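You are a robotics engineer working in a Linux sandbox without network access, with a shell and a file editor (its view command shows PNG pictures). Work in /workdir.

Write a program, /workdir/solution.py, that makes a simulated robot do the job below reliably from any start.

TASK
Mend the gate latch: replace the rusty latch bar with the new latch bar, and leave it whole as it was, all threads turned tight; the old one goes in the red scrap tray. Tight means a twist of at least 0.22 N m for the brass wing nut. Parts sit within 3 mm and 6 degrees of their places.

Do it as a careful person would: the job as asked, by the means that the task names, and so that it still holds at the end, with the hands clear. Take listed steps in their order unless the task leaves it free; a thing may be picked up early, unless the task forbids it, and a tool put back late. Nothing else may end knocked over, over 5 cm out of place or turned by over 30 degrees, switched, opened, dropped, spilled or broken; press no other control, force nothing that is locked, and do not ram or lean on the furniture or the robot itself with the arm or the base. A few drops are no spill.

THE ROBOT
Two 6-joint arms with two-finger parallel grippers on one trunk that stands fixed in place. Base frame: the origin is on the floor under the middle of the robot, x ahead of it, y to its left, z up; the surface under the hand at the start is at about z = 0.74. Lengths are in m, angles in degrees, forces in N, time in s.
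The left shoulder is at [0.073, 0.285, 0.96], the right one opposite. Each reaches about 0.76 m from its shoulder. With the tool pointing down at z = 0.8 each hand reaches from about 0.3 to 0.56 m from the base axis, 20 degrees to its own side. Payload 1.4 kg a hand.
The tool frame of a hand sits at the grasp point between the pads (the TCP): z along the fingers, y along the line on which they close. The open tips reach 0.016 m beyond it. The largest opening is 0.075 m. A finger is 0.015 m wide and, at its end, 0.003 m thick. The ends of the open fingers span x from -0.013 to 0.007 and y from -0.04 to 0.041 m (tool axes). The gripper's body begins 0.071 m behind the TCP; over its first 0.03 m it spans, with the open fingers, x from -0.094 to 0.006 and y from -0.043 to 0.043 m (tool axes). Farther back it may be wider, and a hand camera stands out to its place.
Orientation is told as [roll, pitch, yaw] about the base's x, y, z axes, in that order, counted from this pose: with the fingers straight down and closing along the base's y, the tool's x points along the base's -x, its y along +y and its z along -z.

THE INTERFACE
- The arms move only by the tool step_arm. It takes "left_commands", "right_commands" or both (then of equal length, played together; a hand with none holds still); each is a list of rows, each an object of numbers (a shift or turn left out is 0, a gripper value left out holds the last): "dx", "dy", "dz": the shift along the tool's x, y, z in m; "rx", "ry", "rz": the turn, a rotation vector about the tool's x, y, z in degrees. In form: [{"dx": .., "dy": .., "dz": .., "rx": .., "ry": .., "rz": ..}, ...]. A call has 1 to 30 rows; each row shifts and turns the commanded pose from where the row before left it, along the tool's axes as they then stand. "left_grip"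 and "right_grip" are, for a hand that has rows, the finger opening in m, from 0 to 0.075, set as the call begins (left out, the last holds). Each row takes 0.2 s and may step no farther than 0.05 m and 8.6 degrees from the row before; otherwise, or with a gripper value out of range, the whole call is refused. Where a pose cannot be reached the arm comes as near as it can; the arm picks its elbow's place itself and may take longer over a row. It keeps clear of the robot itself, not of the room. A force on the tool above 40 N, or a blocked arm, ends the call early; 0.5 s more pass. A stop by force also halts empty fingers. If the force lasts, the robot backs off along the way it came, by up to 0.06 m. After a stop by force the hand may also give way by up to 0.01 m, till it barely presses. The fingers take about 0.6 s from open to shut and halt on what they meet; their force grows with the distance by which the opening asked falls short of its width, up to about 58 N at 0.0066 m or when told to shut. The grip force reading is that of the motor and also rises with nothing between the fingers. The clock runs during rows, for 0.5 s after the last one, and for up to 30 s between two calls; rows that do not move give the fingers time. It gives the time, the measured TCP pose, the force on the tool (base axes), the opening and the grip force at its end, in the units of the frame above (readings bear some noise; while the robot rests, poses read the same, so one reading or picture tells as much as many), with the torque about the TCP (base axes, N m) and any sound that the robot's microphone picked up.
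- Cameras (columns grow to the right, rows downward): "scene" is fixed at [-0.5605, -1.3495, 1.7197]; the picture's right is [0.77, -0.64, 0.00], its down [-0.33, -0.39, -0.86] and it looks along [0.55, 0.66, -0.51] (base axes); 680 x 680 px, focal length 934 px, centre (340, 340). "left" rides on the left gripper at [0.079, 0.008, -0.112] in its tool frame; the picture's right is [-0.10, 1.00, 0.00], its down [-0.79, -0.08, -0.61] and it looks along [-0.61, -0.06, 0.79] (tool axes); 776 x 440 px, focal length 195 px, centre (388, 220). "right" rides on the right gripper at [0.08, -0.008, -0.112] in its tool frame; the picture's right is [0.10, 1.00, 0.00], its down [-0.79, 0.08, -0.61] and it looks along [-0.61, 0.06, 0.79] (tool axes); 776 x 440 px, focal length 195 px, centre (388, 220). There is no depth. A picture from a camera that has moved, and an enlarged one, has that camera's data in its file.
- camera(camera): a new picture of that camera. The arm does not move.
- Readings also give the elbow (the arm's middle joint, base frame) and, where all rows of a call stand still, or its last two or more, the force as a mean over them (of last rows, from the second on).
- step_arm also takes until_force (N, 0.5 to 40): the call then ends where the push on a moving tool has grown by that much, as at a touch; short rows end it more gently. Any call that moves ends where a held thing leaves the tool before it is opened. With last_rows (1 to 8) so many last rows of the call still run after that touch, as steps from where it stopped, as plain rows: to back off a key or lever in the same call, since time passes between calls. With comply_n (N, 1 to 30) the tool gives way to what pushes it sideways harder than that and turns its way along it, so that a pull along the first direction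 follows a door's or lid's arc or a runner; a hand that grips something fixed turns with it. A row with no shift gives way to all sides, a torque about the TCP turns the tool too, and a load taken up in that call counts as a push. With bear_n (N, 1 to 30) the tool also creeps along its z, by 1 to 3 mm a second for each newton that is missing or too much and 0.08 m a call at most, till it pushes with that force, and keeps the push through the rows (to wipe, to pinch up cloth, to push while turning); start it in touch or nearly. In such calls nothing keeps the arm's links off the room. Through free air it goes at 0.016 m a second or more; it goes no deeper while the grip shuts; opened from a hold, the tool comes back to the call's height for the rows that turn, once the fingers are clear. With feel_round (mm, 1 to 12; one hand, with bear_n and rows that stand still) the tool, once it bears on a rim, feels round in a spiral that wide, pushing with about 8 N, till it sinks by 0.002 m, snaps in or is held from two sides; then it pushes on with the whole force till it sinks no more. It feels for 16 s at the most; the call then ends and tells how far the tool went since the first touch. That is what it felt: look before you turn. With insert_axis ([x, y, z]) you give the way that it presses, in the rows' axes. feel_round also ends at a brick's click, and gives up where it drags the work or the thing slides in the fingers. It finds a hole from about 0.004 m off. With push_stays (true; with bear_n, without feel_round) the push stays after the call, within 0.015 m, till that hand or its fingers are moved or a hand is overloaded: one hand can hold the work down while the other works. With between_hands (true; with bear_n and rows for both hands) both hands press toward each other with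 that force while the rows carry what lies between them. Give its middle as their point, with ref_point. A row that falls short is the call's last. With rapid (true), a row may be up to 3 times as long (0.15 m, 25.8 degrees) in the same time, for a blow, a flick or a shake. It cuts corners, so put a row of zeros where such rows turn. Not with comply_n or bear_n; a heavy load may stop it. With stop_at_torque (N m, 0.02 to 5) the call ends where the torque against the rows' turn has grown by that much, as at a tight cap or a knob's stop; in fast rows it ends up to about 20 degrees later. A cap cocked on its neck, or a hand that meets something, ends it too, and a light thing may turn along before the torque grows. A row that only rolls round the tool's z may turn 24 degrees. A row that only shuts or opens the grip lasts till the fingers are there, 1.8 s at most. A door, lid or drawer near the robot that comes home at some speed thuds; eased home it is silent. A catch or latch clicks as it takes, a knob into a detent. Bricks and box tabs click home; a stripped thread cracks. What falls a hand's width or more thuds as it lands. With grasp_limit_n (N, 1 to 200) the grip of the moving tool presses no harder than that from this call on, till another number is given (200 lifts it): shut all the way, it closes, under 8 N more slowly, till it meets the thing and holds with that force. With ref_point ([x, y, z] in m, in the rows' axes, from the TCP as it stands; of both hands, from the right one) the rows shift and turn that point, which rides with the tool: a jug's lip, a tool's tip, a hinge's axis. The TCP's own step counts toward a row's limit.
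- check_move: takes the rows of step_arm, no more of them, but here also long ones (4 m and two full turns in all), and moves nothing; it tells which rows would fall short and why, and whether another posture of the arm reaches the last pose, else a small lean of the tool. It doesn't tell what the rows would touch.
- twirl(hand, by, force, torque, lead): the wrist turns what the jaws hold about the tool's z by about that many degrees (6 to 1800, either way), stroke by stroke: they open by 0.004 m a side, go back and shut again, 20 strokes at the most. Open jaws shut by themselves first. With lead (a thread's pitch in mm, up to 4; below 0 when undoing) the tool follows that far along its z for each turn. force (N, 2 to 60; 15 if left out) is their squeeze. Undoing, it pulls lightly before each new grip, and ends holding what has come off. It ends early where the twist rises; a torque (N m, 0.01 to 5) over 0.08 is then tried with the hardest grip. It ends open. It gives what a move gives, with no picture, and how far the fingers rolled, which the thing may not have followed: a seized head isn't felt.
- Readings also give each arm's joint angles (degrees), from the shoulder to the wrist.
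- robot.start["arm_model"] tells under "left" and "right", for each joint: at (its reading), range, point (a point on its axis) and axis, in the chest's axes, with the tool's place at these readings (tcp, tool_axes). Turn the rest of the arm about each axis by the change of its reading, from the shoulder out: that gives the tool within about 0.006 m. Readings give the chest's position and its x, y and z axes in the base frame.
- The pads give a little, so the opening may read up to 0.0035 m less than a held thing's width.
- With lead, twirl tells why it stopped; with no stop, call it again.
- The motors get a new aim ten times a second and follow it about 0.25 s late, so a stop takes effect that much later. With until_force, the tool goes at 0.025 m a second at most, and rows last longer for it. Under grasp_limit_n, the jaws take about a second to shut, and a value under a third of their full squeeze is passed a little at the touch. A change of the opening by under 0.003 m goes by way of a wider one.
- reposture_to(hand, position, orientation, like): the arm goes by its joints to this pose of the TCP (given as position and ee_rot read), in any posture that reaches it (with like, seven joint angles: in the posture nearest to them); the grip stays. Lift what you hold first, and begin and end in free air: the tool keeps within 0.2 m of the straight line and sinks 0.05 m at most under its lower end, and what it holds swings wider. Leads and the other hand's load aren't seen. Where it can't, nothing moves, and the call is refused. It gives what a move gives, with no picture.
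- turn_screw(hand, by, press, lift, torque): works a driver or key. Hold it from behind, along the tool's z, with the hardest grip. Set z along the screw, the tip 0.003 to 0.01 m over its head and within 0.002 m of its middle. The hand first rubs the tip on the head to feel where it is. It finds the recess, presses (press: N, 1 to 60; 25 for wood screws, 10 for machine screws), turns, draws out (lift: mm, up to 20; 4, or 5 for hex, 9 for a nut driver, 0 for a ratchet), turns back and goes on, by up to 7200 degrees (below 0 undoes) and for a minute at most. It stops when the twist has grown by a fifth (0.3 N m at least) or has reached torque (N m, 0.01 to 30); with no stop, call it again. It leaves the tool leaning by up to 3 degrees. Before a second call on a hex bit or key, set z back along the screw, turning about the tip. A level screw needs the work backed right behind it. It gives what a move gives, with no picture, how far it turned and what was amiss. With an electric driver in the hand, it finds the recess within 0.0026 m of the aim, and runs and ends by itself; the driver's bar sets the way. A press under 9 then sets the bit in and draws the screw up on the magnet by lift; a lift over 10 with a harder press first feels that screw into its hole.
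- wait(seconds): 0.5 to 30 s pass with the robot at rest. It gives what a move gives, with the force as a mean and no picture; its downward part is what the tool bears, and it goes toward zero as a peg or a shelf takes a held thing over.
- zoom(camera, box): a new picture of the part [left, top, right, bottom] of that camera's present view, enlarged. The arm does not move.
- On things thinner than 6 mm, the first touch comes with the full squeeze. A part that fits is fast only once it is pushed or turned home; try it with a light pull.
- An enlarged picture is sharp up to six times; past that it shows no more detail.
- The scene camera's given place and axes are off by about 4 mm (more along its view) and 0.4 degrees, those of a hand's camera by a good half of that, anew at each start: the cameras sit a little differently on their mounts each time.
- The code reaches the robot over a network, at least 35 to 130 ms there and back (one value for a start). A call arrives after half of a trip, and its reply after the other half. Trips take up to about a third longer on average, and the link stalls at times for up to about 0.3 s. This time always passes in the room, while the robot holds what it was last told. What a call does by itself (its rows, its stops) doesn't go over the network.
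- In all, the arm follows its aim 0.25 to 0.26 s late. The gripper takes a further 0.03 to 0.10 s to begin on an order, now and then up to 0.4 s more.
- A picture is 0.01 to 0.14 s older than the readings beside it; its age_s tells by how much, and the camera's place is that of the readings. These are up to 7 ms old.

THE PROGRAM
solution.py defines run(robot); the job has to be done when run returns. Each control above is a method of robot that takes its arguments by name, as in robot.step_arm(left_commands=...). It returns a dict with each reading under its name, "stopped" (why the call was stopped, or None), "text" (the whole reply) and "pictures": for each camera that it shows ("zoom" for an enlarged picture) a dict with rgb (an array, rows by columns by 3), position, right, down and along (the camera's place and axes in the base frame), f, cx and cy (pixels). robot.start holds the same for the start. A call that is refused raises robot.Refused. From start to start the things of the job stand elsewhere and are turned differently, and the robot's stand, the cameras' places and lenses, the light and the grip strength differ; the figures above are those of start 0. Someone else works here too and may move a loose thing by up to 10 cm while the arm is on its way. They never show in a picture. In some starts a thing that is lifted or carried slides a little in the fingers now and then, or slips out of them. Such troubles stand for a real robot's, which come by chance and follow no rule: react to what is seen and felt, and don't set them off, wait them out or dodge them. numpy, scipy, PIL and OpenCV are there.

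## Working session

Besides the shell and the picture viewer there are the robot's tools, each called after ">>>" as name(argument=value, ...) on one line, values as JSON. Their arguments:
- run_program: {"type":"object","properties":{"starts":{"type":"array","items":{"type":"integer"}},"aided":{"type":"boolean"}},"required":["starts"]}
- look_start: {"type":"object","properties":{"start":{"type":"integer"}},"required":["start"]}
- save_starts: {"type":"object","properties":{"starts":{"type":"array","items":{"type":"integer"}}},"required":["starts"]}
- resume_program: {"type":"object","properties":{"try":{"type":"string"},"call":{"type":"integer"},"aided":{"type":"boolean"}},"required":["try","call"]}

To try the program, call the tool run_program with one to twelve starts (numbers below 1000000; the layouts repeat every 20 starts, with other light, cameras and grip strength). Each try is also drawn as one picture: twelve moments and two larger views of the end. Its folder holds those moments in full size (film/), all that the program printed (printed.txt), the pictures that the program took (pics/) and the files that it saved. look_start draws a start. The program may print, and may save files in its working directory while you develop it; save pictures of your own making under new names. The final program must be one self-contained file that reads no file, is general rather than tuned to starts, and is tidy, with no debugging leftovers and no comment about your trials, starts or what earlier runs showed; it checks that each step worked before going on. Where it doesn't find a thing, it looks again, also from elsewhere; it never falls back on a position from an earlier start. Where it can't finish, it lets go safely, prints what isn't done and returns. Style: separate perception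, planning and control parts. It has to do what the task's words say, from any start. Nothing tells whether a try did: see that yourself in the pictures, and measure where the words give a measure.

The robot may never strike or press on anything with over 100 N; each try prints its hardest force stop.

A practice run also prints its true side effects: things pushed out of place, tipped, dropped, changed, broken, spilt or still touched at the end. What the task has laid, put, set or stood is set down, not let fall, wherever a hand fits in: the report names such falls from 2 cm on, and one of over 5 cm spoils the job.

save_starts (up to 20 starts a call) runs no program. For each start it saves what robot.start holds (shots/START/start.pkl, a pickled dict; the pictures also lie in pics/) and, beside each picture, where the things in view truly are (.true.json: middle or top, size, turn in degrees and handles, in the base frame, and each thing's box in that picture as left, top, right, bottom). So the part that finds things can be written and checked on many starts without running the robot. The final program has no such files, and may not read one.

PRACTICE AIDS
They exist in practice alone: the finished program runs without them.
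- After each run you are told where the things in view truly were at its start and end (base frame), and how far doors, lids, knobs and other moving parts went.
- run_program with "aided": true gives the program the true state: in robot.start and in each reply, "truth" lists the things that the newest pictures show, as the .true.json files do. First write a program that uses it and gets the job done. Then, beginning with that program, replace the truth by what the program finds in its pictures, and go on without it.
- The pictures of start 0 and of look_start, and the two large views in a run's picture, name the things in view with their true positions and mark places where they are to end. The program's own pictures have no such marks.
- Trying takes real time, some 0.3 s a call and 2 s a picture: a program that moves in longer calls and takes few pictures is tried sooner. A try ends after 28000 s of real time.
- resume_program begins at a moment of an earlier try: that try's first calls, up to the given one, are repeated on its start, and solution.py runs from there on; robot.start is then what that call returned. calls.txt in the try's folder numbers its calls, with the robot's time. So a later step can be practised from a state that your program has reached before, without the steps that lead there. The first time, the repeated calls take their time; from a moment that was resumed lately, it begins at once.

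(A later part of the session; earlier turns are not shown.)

```bash
cd /workdir; ls; wc -l src/*.py; cat go.sh mk.sh; cat src/b_models.py
```

```text
F.pkl
P1.pkl
ba.py
cal010.pkl
dev.py
e.py
exp0.py
exp1.py
exp2.py
exp3.py
exp4.py
exp5.py
go.sh
mk.sh
mock.py
mont.py
mt.sh
p2.sh
par.sh
pics
pm.py
poses3.pkl
replay.py
runs
shots
sn.py
solution.py
src
src_old
src_v1
src_v2
src_v3
src_v4
start0
sub.py
t1.py
t10.py
t11.py
t12.py
t13.py
t14.py
t15.py
t16.py
t17.py
t18.py
t19.py
t2.py
t20.py
t21.py
t22.py
t23.py
t24.py
t25.py
t26.py
t27.py
t28.py
t3.py
t30.py
t31.py
t32.py
t33.py
t34.py
t35.py
t36.py
t37.py
t38.py
t39.py
t4.py
t40.py
t41.py
t42.py
t43.py
t44.py
t45.py
t46.py
t47.py
t48.py
t5.py
t6.py
t7.py
t8.py
t9.py
tab.py
tr.sh
util.py
   225 src/a_geometry.py
   303 src/b_models.py
   244 src/c_fit.py
   108 src/d_scene.py
   312 src/e_scene.py
   372 src/f_plan.py
   161 src/g_arm.py
   254 src/h_job.py
   337 src/i_job.py
  2316 total
# build with extras and smoke-test that very build
cd /workdir; sh mk.sh "$@" && python3 mock.py 0 && python3 t24.py 30 010_start25 && python3 t36.py 010_start30
cd /workdir; (for f in src/*.py "$@"; do cat $f; echo; echo; done) > solution.py; python3 -c "import solution"
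# ======================================================================================
# The things of the job. Each has its origin in its underside, with z up
# ======================================================================================

TABLE = 0.74
WOOD = 28 * MM
PLATE = 3 * MM
STUD_TOP = 63.4 * MM
STUDS = {"pivot": (-125, 0), "near": (55, -34), "far": (55, 34)}
KNOB = np.array([100, 0, 27]) * MM
TRAY_FLOOR = 4 * MM
PITCH = 1.25 * MM
FINGERTIP = 16 * MM
LEANS = (0, -8, 8, -16, 16, -24, 24, -32, 32)
WING_DOWN = 19


def on_table(pose):
    return planar(*pose[:2, 3], TABLE, yaw_of(pose))


def board_model():
    pieces = [prism(mirrored([(-164.9, 64.8), (164.9, 64.8)]), 0.6, 27.2, 0.9),
              prism(mirrored([(-158, 0), (-140, 26), (23, 26)]), 28, 30.9, 0.6),
              prism(mirrored([(19.9, 26), (40.1, 52), (70, 52), (110.1, 0)]), 28, 30.9, 0.6)]
    for name, (x, y) in STUDS.items():
        post = 37 if name == "pivot" else 46
        pieces += [prism(circle(10.9, x, y), 30.9, post),
                   lathe([(4, post), (4, 62.6), (3.2, STUD_TOP / MM)], x, y)]
    return Solid(pieces, spacing=4)


def bar_model():
    return Solid([prism(circle(15), 0, 8),
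                  prism(mirrored([(8, 10.9), (241, 10.9), (245, 6.9)]), 0, 8, 0.6),
                  prism(circle(7, 100), 8, 18.7),
                  lathe([(7, 18.4), (11, 19.9), (11, 32), (5.9, 37)], 100)],
                 [(0, 0, 8, 4.35, 1)], spacing=7, creases=1)


def rosette_model():
    lobes = np.add.outer(np.arange(8) * 45, [-4, 4]).ravel() * DEG
    return Solid([prism(19.5 * np.c_[np.cos(lobes), np.sin(lobes)], 0, 8, 0.8)],
                 [(0, 0, 8, 4.35, 1)], creases=2)


def strap_model():
    ends = [prism(circle(13.04, 0, y), 0, 8) for y in (-34, 34)]
    return Solid(ends + [prism(mirrored([(-8.95, 28), (8.95, 28)]), 0, 8, 0.6)],
                 [(0, y, 8, 4.35, 1) for y in (-34, 34)])


def nut_model():
    wing = [(7, 2.5), (13.75, 5.25), (17.85, 12), (16.7, 20), (12.2, 20.85), (6.5, 10.1)]
    wings = [[(side * x, y, z) for x, z, y in prism(wing, -2.06, 2.06, 0.4)] for side in (-1, 1)]
    return Solid([prism(circle(8.55), 0, 11.2)] + wings,
                 [(0, 0, 11.2, 4.15, 1), (0, 0, 0, 4.15, -1)], spacing=1.5)


def leaflet_model():
    return Solid([[(x, y + back, z) for x in (-210, 210) for y, z in ((-55, 0), (17, 297))
                   for back in (0, 2)]], spacing=6)


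def leaflet_border(margin):
    """Points along the upper part of the leaflet's outline, so far outside it."""
    sides = [(side * (210 + margin), z) for side in (-1, 1) for z in range(80, 290, 25)]
    top = [(x, 297 + margin) for x in range(-195, 196, 39)]
    return [(x, 0.242 * z - 55, z) for x, z in sides + top]


def tray_border(margin):
    """Points along the tray's rim, so far outside it."""
    half = [(x, 55 + margin) for x in range(-120, 121, 60)] + [(150 + margin, y) for y in (-25, 25)]
    return [(side * x, side * y, 22) for x, y in half for side in (-1, 1)]


@dataclass(eq=False)
class Grasp:
    """The tool's pose in a part's frame, the part's width there, and how little it is liked."""

    pose: np.ndarray
    width: float
    dislike: float = 0.0

    @property
    def opening(self):
        return min(self.width + 15 * MM, 47 * MM)

    @property
    def sidelong(self):
        return tilt_of(self.pose @ FINGERS_DOWN) > 41


def tool_at(point, yaw, lean):
    """The tool's pose with the fingertips down at point (mm); it leans about its closing line."""
    clear = 4 * abs(np.cos(lean * DEG)) + 6 * abs(np.sin(lean * DEG))
    return (shift(*np.add(point, (0, 0, clear)) * MM) @ turn(z=yaw) @ turn(y=lean)
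            @ FINGERS_DOWN @ shift(1.5 * MM, 0, 4 * MM - FINGERTIP))


def grasps_at(point, yaws, width, dislike=0.0, leans=LEANS):
    return [Grasp(tool_at(point, yaw, lean), width * MM, dislike) for yaw in yaws for lean in leans]


def resting(roll=0, spin=0, height=0):
    """The pose over the ground of a part that is rolled over, and spun about its own axis."""
    return shift(z=height * MM) @ turn(x=roll) @ turn(z=spin)


def sidelong_grasps(x, z, height, yaws, width, dislike=0.0):
    """Grasps at a point of a part that lies on either side with its origin so high."""
    return [Grasp(inverse(resting(90 * side, 0, height)) @ grasp.pose, grasp.width, dislike)
            for side in (-1, 1)
            for grasp in grasps_at((x, -side * z, 1.5), yaws, width, leans=range(-48, 49, 8))]


def nut_grasp(yaw, lean):
    """A wing nut is held by the hub at a yaw of 0 and by the tips of its wings at 90."""
    by_hub = abs(wrap(yaw, 180)) < 45
    return Grasp(tool_at((0, 0, 3), yaw, lean), (17 if by_hub else 35.7) * MM, 0.5 * by_hub)


@dataclass(eq=False)
class Kind:
    """What a thing looks like and, for a part, how it is taken. Lengths are in mm here."""

    solid: Solid
    paint: list                  # its usual colour, and then any that it takes on in the shade
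    spots: list                  # points that show that colour
    coarseness: float            # the step in which it is sought
    beside: list = ()            # for each spot, a point that does not show the colour
    least_seen: float = 0.5      # the share of its edges that has to be in view to know it by
    symmetry: int = 360
    yaws: tuple = None           # the range of its yaw, if it cannot be turned just anyhow
    rests: tuple = (resting(),)  # the ways it can lie
    holes: tuple = ((0, 0, 0),)
    grasps: list = ()
    sidelong: list = ()          # its grasps when it has toppled
    weight: float = 0


# A colour is given by ranges of log red/green, log green/blue and log brightness; the table is 0.
TAN = [((0.05, 0.14), (0.08, 0.22), (-1.1, 0.1))]
RUST = [((0.22, 0.6), (0.1, 0.45), (-1.8, 0.1))]
IRON = [((-0.08, 0.02), (-0.16, -0.035), (-2.2, 0.1)), ((-0.08, 0.03), (-0.1, 0.04), (-2.3, -1.1))]
BRASS = [((0.0, 0.45), (0.45, 2.5), (-2.2, 0.4))]
RED = [((0.35, 1.5), (-0.1, 0.3), (-2.0, 0.1))]
PAPER = [((-0.05, 0.05), (-0.06, 0.08), (-0.4, 0.4))]
WELL_LIT = [((-3, 3), (-3, 3), (-1.3, 3))]

BOARD = Kind(board_model(), TAN,
             [(x, y, 28) for x in (-140, -80, -20, 110, 145) for y in (-50, 52)], 8)
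TRAY = Kind(Solid([block(-150, 150, -54.5, 54.5, 0, 29)], spacing=5), RED,
            tray_border(-12), 8, tray_border(22), least_seen=0.4, symmetry=180)
TRAY_WALLS = Solid([np.multiply(wall, (side, side, 1)) for side in (-1, 1) for wall in
                    (block(-145, 145, 50, 55, 0, 30), block(145, 150, -55, 55, 0, 30))], spacing=20)
LEAFLET = Kind(leaflet_model(), PAPER, leaflet_border(-12), 8, leaflet_border(12),
               least_seen=0.18, yaws=(-112, -68))
BAR_GRASPS = [grasp for yaw in range(0, 360, 15)
              for grasp in grasps_at((100, 0, 13), [yaw], 22, np.cos(yaw * DEG) ** 2)]
NEW_BAR, RUSTY_BAR = (
    Kind(bar_model(), paint, [(x, 0, 7) for x in (12, 40, 70, 100, 140, 170, 200, 235)], 5,
         rests=(resting(), resting(95, 0, 13), resting(-95, 0, 13)), weight=4.0,
         grasps=BAR_GRASPS, sidelong=sidelong_grasps(100, 26, 11, (90, 270), 22))
    for paint in (IRON, RUST))
ROSETTE = Kind(rosette_model(), IRON, [(x, y, 7) for x, y in circle(12, count=8)], 2.5,
               symmetry=45, weight=0.6, grasps=grasps_at((0, 0, 1.5), np.arange(22.5, 360, 45), 36))
STRAP = Kind(strap_model(), IRON, [(0, y, 7) for y in (-43, -24, -8, 8, 24, 43)], 3,
             symmetry=180, weight=1.1, holes=((0, -34, 0), (0, 34, 0)),
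             grasps=[grasp for y, width in ((0, 18), (-12, 18), (12, 18), (-34, 26), (34, 26))
                     for grasp in grasps_at((0, y, 1.5), (90, 270), width, abs(y) / 5)])
NUT = Kind(nut_model(), BRASS, [(-13, 0, 13), (13, 0, 13), (0, -6, 6), (0, 6, 6)], 2,
           symmetry=180, weight=0.25,
           rests=(resting(), resting(90, WING_DOWN, 8.5), resting(90, -WING_DOWN, 8.5),
                  resting(123, 0, 13.3)),
           grasps=[nut_grasp(yaw, lean) for yaw in range(0, 360, 90) for lean in LEANS]
           + [grasp for x in (-13, 13) for grasp in grasps_at((x, 0, 12), (0, 180), 4.1, 4.0)],
           sidelong=sidelong_grasps(0, 12, 8.5, (90, 270), 35.7)
           + sidelong_grasps(0, 7.5, 8.5, (0, 180), 13.5, 3.0))


@dataclass(eq=False)
class Thing:
    """One thing in the room: where it was last seen, and its seat in the board's frame."""

    name: str
    kind: Kind
    seat: np.ndarray = None
    pose: np.ndarray = None

    @property
    def middle(self):
        return apply(self.pose, self.kind.solid.middle)

    @property
    def outline(self):
        return apply(self.pose, self.kind.solid.extremes)

    @property
    def toppled(self):
        return bool(self.kind.sidelong) and tilt_of(self.pose) > 45


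# ======================================================================================
# The robot's body
# ======================================================================================


def finger_model(side):
    levels = [[(5.1, 0, 15), (-6.3, 0, 15), (6.0, 2.45, 15), (-6.3, 2, 15)],
              [(5.9, 0.65, -11.4), (-29.5, 0.65, -11.4), (5.3, 7.75, -11.4), (-29.5, 3, -11.4)],
              [(5.4, 3.9, -57.5), (-45.8, 3.9, -57.5), (6.0, 26.2, -57.5), (-45.8, 5, -57.5)]]
    return Solid([np.array(a + b) * (1, side, 1) for a, b in zip(levels, levels[1:])], spacing=1)


def finger_skin(heights):
    """Points (mm) on the front edge, the back and the rear edge of a finger."""
    levels = np.array([[(5.4, 26.2, -57.5), (-20, 16, -57.5), (-45.8, 5, -57.5)],
                       [(5.3, 7.8, -11.4), (-12, 5.4, -11.4), (-29.5, 2, -11.4)],
                       [(6.0, 1.5, 16.0), (0, 1.5, 16.0), (-6.0, 1, 16.0)]])
    return np.concatenate([[np.interp(heights, edge[:, 2], values) for values in edge.T]
                           for edge in levels.transpose(1, 0, 2)], axis=1).T


FINGERS = {side: finger_model(side) for side in (-1, 1)}
FINGER_SKIN = np.r_[finger_skin(np.linspace(16, -38.8, 11)), [(-100, 25, -64)]]
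SHOULDERS = shift(z=0.96)
SHELF = Solid([block(-100, 163, -437, 437, 793, 855)], spacing=4)
CAMERA = np.array([88, 0, -122]) * MM
PALM = Solid([block(-94, 8, -65, 65, -66, -54), block(-94, 2, -48, 48, -79, -66),
              prism(circle(34, -44, count=12), -220, -79)])


def on_both_fingers(poses, points, opening):
    """Where some points of a finger, in mm, lie on both fingers for a stack of tool poses."""
    points = np.array(points) * MM + np.reshape(opening, (-1, 1, 1)) * (0, 0.5, 0)
    return apply(poses, np.concatenate([points, points * (1, -1, 1)], axis=1))


class Kinematics:
    """The joint chain of one arm. Joint angles are in radians, one set or a stack of them."""

    JOINTS = [0, 1, 3, 4, 5, 6]
    LEAST_ELBOW_BEND = 30 * DEG

    def __init__(self, model, chest):
        def listed(key):
            return np.array(model[key], float)[self.JOINTS]

        self.home = listed("at") * DEG
        self.limits = listed("range").T * DEG
        self.limits[0, 2] = self.LEAST_ELBOW_BEND
        self.points = apply(chest, listed("point"))
        self.axes = unit(listed("axis")) @ chest[:3, :3].T
        self.tool = chest @ frame(orthonormal(np.transpose(model["tool_axes"])), model["tcp"])
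        self.twists = np.zeros((6, 4, 4))
        self.twists[:, :3, :3] = np.cross(np.eye(3), self.axes[:, None])
        self.twists[:, :3, 3] = np.cross(self.points, self.axes)

    def chain(self, joints):
        """The tool's pose, and a point and the direction of each joint's axis."""
        angles = (joints - self.home)[..., None, None]
        steps = (np.eye(4) + np.sin(angles) * self.twists
                 + (1 - np.cos(angles)) * (self.twists @ self.twists))
        links = np.stack(list(itertools.accumulate(np.moveaxis(steps, -3, 0), np.matmul)), -3)
        points, axes = (np.einsum("...jab,jb->...ja", links[..., :3, :3], vectors)
                        for vectors in (self.points, self.axes))
        return links[..., 5, :, :] @ self.tool, points + links[..., :3, 3], axes

    def forward(self, joints):
        """The tool's pose, and for each joint the shift and turn that it gives the tool."""
        pose, points, axes = self.chain(joints)
        return pose, np.concatenate([np.cross(axes, pose[..., None, :3, 3] - points), axes], -1)

    def solve(self, goal, joints=None):
        """Joint angles, elbow up or near the given ones, for a pose, and whether they reach it."""
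        if joints is None:
            away = goal[..., :2, 3] - self.points[0, :2]
            bearing = np.arctan2(away[..., 1], away[..., 0])
            roll = wrap(bearing - np.arctan2(-goal[..., 0, 1], goal[..., 1, 1]), 2 * np.pi)
            joints = np.stack(np.broadcast_arrays(bearing, 0.5, 1.9, 0.75, np.pi / 2, roll), -1)
        for _ in range(14):
            pose, slopes = self.forward(joints)
            error = difference(goal, pose)
            reached = np.abs(error).max(axis=-1) < 2e-5
            if reached.all():
                break
            normal = slopes @ np.swapaxes(slopes, -1, -2) + 1e-5 * np.eye(6)
            step = np.linalg.solve(normal, slopes @ error[..., None])[..., 0]
            joints = joints + step / np.maximum(1.0, 2 * np.abs(step).max(axis=-1, keepdims=True))
        return joints, reached

    def balls(self, joints, opening):
        """Centres and radii of balls round camera, hand and wrist for a stack of postures."""
        poses, points, axes = self.chain(joints)
        body = apply(poses, [CAMERA, (-0.044, 0, -0.11), (-0.044, 0, -0.167)])
        wrist = np.stack([body[:, 2] - 73 * MM * axes[:, 4], points[:, 3]], axis=1)
        palm = on_both_fingers(poses, [(-6.6, 43, -75), (-94, 43, -75)], 0.0)
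        edge = np.linspace((6, 3, 16), (5.3, 25, -58), 6)
        fingers = on_both_fingers(poses, [*edge, (5.3, 25, -70), (-100, 25, -64)], opening)
        return (np.concatenate([body, wrist, palm, fingers], axis=1),
                np.array([22, 33, 33, 33, 40] + [0] * 20) * MM)
```

```bash
cd /workdir; cat src/f_plan.py
```

```text
# ======================================================================================
# Planning
# ======================================================================================


class Trouble(Exception):
    """A step did not work."""


def hand_angles(pose):
    """Roll, lean and yaw of a tool pose."""
    (xx, _, _), (yx, _, _), (zx, zy, zz) = np.moveaxis(pose @ FINGERS_DOWN, (-2, -1), (0, 1))[:3, :3]
    return np.stack([np.arctan2(zy, zz), np.arctan2(-zx, np.hypot(xx, yx)),
                     np.arctan2(yx, xx)], axis=-1) / DEG


def hand_pose(position, angles):
    rotation = Rotation.from_euler("xyz", angles, degrees=True).as_matrix()
    return frame(rotation, position) @ FINGERS_DOWN


def interpolate(poses, stride=0.03, swing=6.5):
    """Evenly spaced tool poses after the first; a level load stays level between them."""
    path = []
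    for start, end in zip(poses, poses[1:]):
        way, angles = end[:3, 3] - start[:3, 3], hand_angles(start)
        change = hand_angles(end) - angles
        count = int(max(np.linalg.norm(way) / stride, np.linalg.norm(change) / swing)) + 1
        path += [hand_pose(start[:3, 3] + share * way, angles + share * change)
                 for share in np.arange(1, count + 1) / count]
    return path


def crowding(room):
    """The cost of having less than ample room."""
    return 12 * np.maximum(0.0, 1 - room) ** 2


def awkwardness(poses):
    """The cost of having the hand turned and tilted."""
    angles = hand_angles(poses)
    cost = np.sum((angles / (25, 28, 130)) ** 2, axis=-1)
    return np.where(poses[..., 2, 2] < -0.3, cost, np.inf)


def cheapest(plans):
    return min(plans, key=lambda plan: plan.cost, default=None)


@dataclass
class Transfer:
    """How one arm takes a part and where it puts it."""

    arm: "Arm"
    grasp: Grasp
    target: np.ndarray
    cost: float


@dataclass
class Turning:
    """How one arm works a nut: by strokes of period degrees, between two yaws over the seat."""

    arm: "Arm"
    lean: float
    low: float
    high: float
    period: float
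    cost: float


class Planner:
    """Chooses arms, grasps and ways that keep clear of the room and of the robot itself."""

    RESTS = {"left": hand_pose((0.26, 0.32, 0.95), (0, 0, 0)),
             "right": hand_pose((0.24, -0.52, 0.95), (0, 0, -45))}
    LOOKOUTS = [hand_pose((0.28, y, 0.955), (0, 0, yaw))
                for y, yaw in ((-0.15, 0), (-0.35, 25), (0.0, -25))]
    GUARDED_SHELF = (-1, -0.432, 0.793), (0.1336, 0.432, 0.854)
    GUARD = 31 * MM
    HOVER = 32 * MM
    LEAST_ROOM = -0.15
    ROUND_THE_WINGS = 46 * MM

    def __init__(self, scene, arms):
        self.scene, self.arms = scene, arms
        self.active, self.mishaps = arms["right"], []

    def room(self, arm, poses, opening, part=None, in_hand=None):
        """For each tool pose, the room that is left: 1 is ample and 0 is a touch.

        The fingers may touch part; with in_hand it is carried and has to keep clear as well."""
        poses, scene, kinematics = np.array(poses), self.scene, arm.kinematics
        joints, reached = arm.solve(poses)
        readings = joints - scene.calibration.offset(arm.side)
        low, high = kinematics.limits
        centres, radii = kinematics.balls(joints, opening)
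        read_centres, _ = kinematics.balls(readings, opening)
        unguarded = box_distance(read_centres, *self.GUARDED_SHELF) - radii - self.GUARD
        upper_arm = np.linspace(*np.moveaxis(kinematics.chain(joints)[1][:, 1:3], 1, 0), 12, axis=1)
        shares = [np.where(reached, 1.0, -1.0),
                  np.minimum(readings - low, high - readings) / (8 * DEG),
                  (165 - np.abs(hand_angles(poses)[:, 2])) / 5,
                  np.maximum(unguarded / 0.008, unguarded / 0.02),
                  (np.linalg.norm(upper_arm - centres[:, :1], axis=2) - 0.07) / 0.02]
        centres = apply(scene.calibration.stand(arm.side), centres)
        fine = on_both_fingers(poses, FINGER_SKIN, opening)
        fine = np.concatenate([fine, centres[:, :1] - (0, 0, 0.035)], axis=1)
        shares.append((fine[..., 2] - TABLE + 3 * MM) / (3 * MM))
        if in_hand is not None:
            load = apply(poses @ in_hand, part.kind.solid.extremes)
            fine, centres = (np.concatenate([points, load], axis=1) for points in (fine, centres))
            radii = np.r_[radii, np.zeros(load.shape[1])]
        shares.append((box_distance(centres, SHELF.low, SHELF.high) - radii) / 0.012)
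        shares += self._room_round(arm, centres, radii) + self._headroom(poses, part)
        for solid, pose in scene.bodies(part):
            local = apply(inverse(pose), fine)
            gaps = box_distance(local, solid.low, solid.high)
            near = gaps < 3 * MM
            if near.any():
                gaps[near] = solid.distance(local[near])
                shares.append((gaps + MM) / (3 * MM))
        room = np.min([share.reshape(len(poses), -1).min(axis=1) for share in shares], axis=0)
        return np.clip(room, -2, 1)

    def _headroom(self, poses, part):
        """The room that the palm and the camera have over what stands up from the board."""
        lowest = apply(poses, [*PALM.corners[0], CAMERA + (0.02, 0, 0.03)])[..., 2].min()
        tops = np.concatenate([apply(pose, solid.extremes)
                               for solid, pose in self.scene.bodies(part)])
        tops = tops[(tops[:, 2] > lowest - 8 * MM) & (tops[:, 0] > SHELF.high[0])]
        if not len(tops):
            return []
        tops = (tops - poses[:, None, :3, 3]) @ poses[:, :3, :3]
        return [(PALM.distance(tops) + 2 * MM) / 0.01,
                (np.linalg.norm(tops - CAMERA, axis=2) - 0.028) / 0.01]

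    def _room_round(self, arm, centres, radii):
        """The room that balls have to the resting arm, the leaflet and the wall behind it."""
        other, = (each for each in self.arms.values() if each is not arm)
        rest, _ = other.kinematics.solve(self.RESTS[other.side][None])
        joints = other.kinematics.chain(rest[0])[1]
        spine = np.r_[np.linspace(joints[:3], joints[1:4], 6).reshape(-1, 3),
                      other.kinematics.balls(rest, 0.0)[0][0]]
        gaps = np.linalg.norm(centres[..., None, :] - spine, axis=-1).min(axis=-1)
        shares = [(gaps - radii - 0.055) / 0.025]
        leaflet = self.scene.leaflet.pose
        if leaflet is not None:
            face = leaflet @ shift(y=-55 * MM) @ turn(x=-13.6)
            gaps = box_distance(apply(inverse(face), centres), (-0.21, 0, -1), (0.21, 1, 0.306))
            wall = leaflet[0, 3] + 0.075
            shares += [(gaps - radii) / 0.022, (wall - centres[..., 0] - radii) / 0.01]
        return shares

    def drawbacks(self, arm, poses, **sight):
        """The cost of tool poses that give a poor view, or near which things have gone wrong."""
        poses, mishaps = np.array(poses), 0.0
        for side, pose in self.mishaps:
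            gaps = difference(pose, poses) / spread(30, 80, 10, 25)
            mishaps += (side == arm.side) * np.exp(-np.sum(gaps ** 2, axis=1))
        return self._shading(arm, poses, **sight) + mishaps ** 2

    def _shading(self, arm, poses, part=None, point=None, width=0.04):
        """The cost of having the shelf or a bar's knob near the camera's line of sight.

        The camera looks at the fingertips and at part, or else at point and so wide round it."""
        shares = np.linspace(0.1, 0.85, 16)[:, None]
        ends = apply(poses, [(0, 0, FINGERTIP)]) if point is None else point
        eyes = apply(poses, [arm.given_mount[:3, 3]])
        line = eyes + shares * (ends - eyes)
        clear = [box_distance(line, SHELF.low, SHELF.high) / width]
        clear += [(np.linalg.norm(line - apply(bar.pose, KNOB), axis=-1) - 13 * MM) / 0.02
                  for bar in (self.scene.rusty_bar, self.scene.new_bar)
                  if bar is not part and bar.pose is not None and point is None]
        return 0.7 * crowding(np.min(clear / shares.T, axis=(0, 2)).clip(0))

    def _dislike(self, arm):
        return 0.5 * (arm is not self.active)

    def route(self, arm, start, goal, opening, part=None, in_hand=None):
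        """Waypoints up, across and down, as low and as straight as there is room, and that room.

        A load that lies partly under the robot's shelf is first drawn out from there."""
        def lifted(pose, level):
            lowest = apply(pose, [(0, 0, FINGERTIP)])[:, 2]
            if in_hand is not None:
                lowest = np.r_[lowest, apply(pose @ in_hand, part.kind.solid.extremes)[:, 2]]
            return raised(pose, max(0.0, level - lowest.min()))

        def room_along(way):
            poses = np.array(interpolate(way, 0.012, 6))
            return self.room(arm, np.r_[poses, raised(poses, -8 * MM)], opening, part, in_hand).min()

        def worth_of(sidestep):
            aside = shift(*sidestep) @ start
            poses = interpolate([start, aside, raised(aside, 0.08)], 0.008)
            return self.room(arm, poses, opening, part, in_hand).min() - 4 * np.hypot(*sidestep)

        way_out = []
        if in_hand is not None and (start @ in_hand)[2, 3] < TABLE + 0.025:
            start = lifted(start, TABLE + 0.012)
            if worth_of((0, 0)) < 0.8:
                sidesteps = itertools.product(np.arange(6) * 0.02, np.arange(-3, 3) * 0.02)
                way_out = [start, shift(*max(sidesteps, key=worth_of)) @ start]
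                start = way_out[-1]
        detours = [None] + sorted(itertools.product((-0.06, -0.03, 0, 0.03, 0.06),
                                                    (-0.12, 0, 0.12), (0.5, 0.15, 0.85)),
                                  key=lambda detour: np.hypot(*detour[:2]))
        ends = [lifted(pose, TABLE + 0.1) for pose in (start, goal)]
        enough = min(0.95, self.room(arm, ends, opening, part, in_hand).min() - 0.15)
        best = None, -np.inf
        for detour, level in itertools.product(detours, TABLE + np.array([0.078, 0.1, 0.14])):
            way = [lifted(start, level), lifted(goal, level)]
            if detour:
                angles = hand_angles(np.array(way))
                way.insert(1, hand_pose((way[0] + way[1])[:3, 3] / 2 + (*detour[:2], 0),
                                        angles[0] + detour[2] * (angles[1] - angles[0])))
            best = max(best, (way_out + way, room_along(way)), key=lambda entry: entry[1])
            if best[1] >= enough:
                break
        return best

    def vantage(self, point, arms=None, yaw=0.0, height=0.9):
        """An arm, and a pose from which it overlooks a point; without room, it stays."""
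        choices = []
        changes = np.array(list(itertools.product(np.arange(-8, 5) * 0.025, np.arange(-3, 4) * 0.05,
                                                  (0, -12, -24), {0.0, -yaw})))
        for arm in arms or self.arms.values():
            poses = [hand_pose((point[0] + x, point[1] + y, height), (0, lean, yaw + twist))
                     for x, y, lean, twist in changes]
            off_aim = changes - np.outer(changes[:, 2], (0.003, 0, 0, 0))
            costs = (np.sum((off_aim / (0.08, 0.12, 30, 60)) ** 2, axis=1) + self._dislike(arm)
                     + self.drawbacks(arm, poses, point=point, width=0.08))
            room = self.room(arm, poses, 0.075)
            costs = np.where(room > 0, costs + 3 * crowding(room), np.inf)
            choices.append((costs.min(), arm, poses[costs.argmin()]))
        cost, arm, pose = min(choices, key=lambda choice: choice[0])
        return arm, pose if cost < np.inf else arm.aim

    def turning(self, nut):
        """The best way to work a nut on its stud."""
        seat, plans = self.scene.seat(nut), []
        yaws = np.arange(-160, 161, 4) - yaw_of(seat)
        for arm, lean in itertools.product(self.arms.values(), LEANS):
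            poses = np.array([seat @ nut_grasp(yaw, lean).pose for yaw in yaws])
            room = np.minimum(*(self.room(arm, raised(poses, height), self.ROUND_THE_WINGS, nut)
                                for height in (0.0, 12 * MM)))
            drawbacks = self.drawbacks(arm, poses)
            for period, extra in ((180, 0.0), (90, 2.5)):
                count = period // 4 + 3
                for first in range(len(yaws) - count):
                    window = slice(first, first + count)
                    middle = yaws[window].mean() + yaw_of(seat)
                    cost = (crowding(room[window].min()) + self._dislike(arm) + extra
                            + drawbacks[window].max() + (lean / 20) ** 2 + (middle / 150) ** 2)
                    if room[window].min() > self.LEAST_ROOM:
                        plans.append(Turning(arm, lean, *yaws[window][[0, -1]], period, cost))
        return cheapest(plans)

    def cramped(self, nut):
        """Whether a nut is too near the robot's own shelf to be turned well."""
        if self.scene.seat(nut)[0, 3] > SHELF.high[0] + 0.06:
            return False
        plan = self.turning(nut)
        return not plan or plan.cost > 6

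    def transfer(self, part, targets, arms=None, grasps=None):
        """The best way to bring a part to one of some targets, each given with a cost."""
        grasps = grasps or (part.kind.sidelong if part.toppled else part.kind.grasps)
        plans = [plan for arm in arms or self.arms.values()
                 for plan in self._transfers(arm, part, targets, grasps)]
        plans = sorted(plans, key=lambda plan: plan.cost)[:8]
        for count, plan in enumerate(plans, 1):
            tool = plan.grasp.pose
            _, room = self.route(plan.arm, part.pose @ tool, plan.target @ tool, plan.grasp.width,
                                 part, inverse(tool))
            plan.cost += 0.5 * crowding(room)
            if room > 0.6:
                return cheapest(plans[:count])
        return cheapest(plans)

    def _transfers(self, arm, part, targets, grasps):
        """Ways for one arm that have room at both ends; the most promising are tried first."""
        if not targets:
            return []
        tools = np.array([grasp.pose for grasp in grasps])
        goals, extras = (np.array(column) for column in zip(*targets))
        taking = self._dislike(arm) + np.array([grasp.dislike for grasp in grasps])
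        if arm.held is not part:
            taking += awkwardness(part.pose @ tools)
            taking += self._handling(arm, part, part.pose @ tools, grasps, beside=None)
        passing = apply(goals, part.kind.solid.extremes)
        passing[..., 2] = SHELF.low[2]
        extras = extras + crowding(box_distance(passing, SHELF.low, SHELF.high).min(axis=1) / 0.012)
        least = taking + extras[:, None] + awkwardness(goals[:, None] @ tools)
        order, plans = np.argsort(least, axis=None)[:min(1500, np.isfinite(least).sum())], []
        for first in range(0, len(order), 100):
            where, how = np.unravel_index(order[first:first + 100], least.shape)
            if plans and cheapest(plans).cost <= least[where[0], how[0]]:
                break
            chosen = [grasps[index] for index in how]
            costs = self._handling(arm, part, goals[where] @ tools[how], chosen, beside=part)
            plans += [Transfer(arm, grasp, goal, cost) for grasp, goal, cost
                      in zip(chosen, goals[where], costs + least[where, how]) if cost < np.inf]
        return plans

    def _handling(self, arm, part, poses, grasps, beside):
        """The cost of gripping a part at some tool poses, and of coming or going with open hand.

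        The open fingers have to keep clear of everything but beside."""
        shut, opened = np.transpose([(grasp.width, grasp.opening) for grasp in grasps])
        room = np.min([self.room(arm, poses, shut, part)]
                      + [self.room(arm, raised(poses, height), opened, beside)
                         for height in np.linspace(0, self.HOVER, 4)], axis=0)
        cost = crowding(room) + self.drawbacks(arm, poses, part=part)
        return np.where(room > self.LEAST_ROOM, cost, np.inf)

    def spots(self, part):
        """Where a part may be laid aside: on the board's wood or, a bar, on the table beside it."""
        if part.kind is STRAP:
            spots = [(146, 0, 0), (146, 0, 180), *itertools.product((-110, -40), (-48, 48), (-90, 90))]
        elif part.kind in (NUT, ROSETTE):
            yaws = range(0, 360, 30 if part.kind is NUT else 45)
            spots = itertools.product((-140, -75, -10), (-48, 48), yaws)
        else:
            x, y = self.scene.tray.pose[0, 3], self.scene.board.pose[1, 3]
            return [planar(x + ahead, y - aside, TABLE, yaw) @ shift(-0.1) for ahead in (-0.04, 0.01)
                    for aside in (0.22, 0.28, 0.34) for yaw in range(0, 360, 30)]
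        return [self.scene.board.pose @ planar(x * MM, y * MM, WOOD, yaw) for x, y, yaw in spots]

    def lies_aside(self, part):
        return tilt_of(part.pose) < 20 and min(apart(s, part.pose) for s in self.spots(part)) < 0.012

    def free_spots(self, part):
        """The spots where nothing else lies: best near the part's seat, but not by the rosette's."""
        scene, outline, spots = self.scene, part.kind.solid.extremes, []
        taken = np.concatenate([other.outline for other in scene.parts if other is not part])
        taken = taken[taken[:, 2] < TABLE + WOOD + 6 * MM]
        for spot in self.spots(part):
            gap = np.linalg.norm(apply(spot, outline)[:, None] - taken, axis=2).min(initial=1)
            if gap > 0.02 and scene.clearance(part, raised(spot, 6 * MM)) > 3 * MM:
                by_rosette = apart(spot, scene.seat(scene.rosette)) < 0.06
                spots.append((spot, 2 * apart(spot, scene.seat(part)) + by_rosette))
        return spots

    def tray_spots(self, bar):
        """Poses for a bar lengthwise on the tray's floor."""
        places = itertools.product((0.0, -0.009, 0.009), (0.0, -0.015, 0.015), (0, 180))
        return [(self.scene.tray.pose @ planar(x, y, TRAY_FLOOR, yaw)
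                 @ shift(-bar.kind.solid.middle[0]), 30 * np.hypot(x, y)) for x, y, yaw in places]

    def rolled_spots(self, part, rolls):
        """The free spots, with the part rolled toward its side by some angles, each at a cost."""
        points = part.kind.solid.points / MM
        rests = [(resting(roll, 0, -apply(turn(x=roll), points)[:, 2].min()), extra)
                 for roll, extra in rolls.items()]
        return [(spot @ rest, cost + extra)
                for spot, cost in self.free_spots(part) for rest, extra in rests]

    def righting_spots(self, part):
        """Poses for a part that has toppled: upright, or so nearly that it tips upright."""
        return self.rolled_spots(part, {0: 0.0, 18: 0.4, -18: 0.4, 32: 1.1, -32: 1.1})

    def relay_spots(self, part, onward):
        """Some free spots that a part can be brought to, from which onward() finds a transfer."""
        actual, spots, targets = part.pose, self.rolled_spots(part, {90 * part.toppled: 0.0}), []
        if self.transfer(part, spots):
            for part.pose, cost in spots[::1 + 4 * (len(spots) > 24)]:
                if plan := onward():
                    targets.append((part.pose, cost + plan.cost))
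        part.pose = actual
        return targets
```

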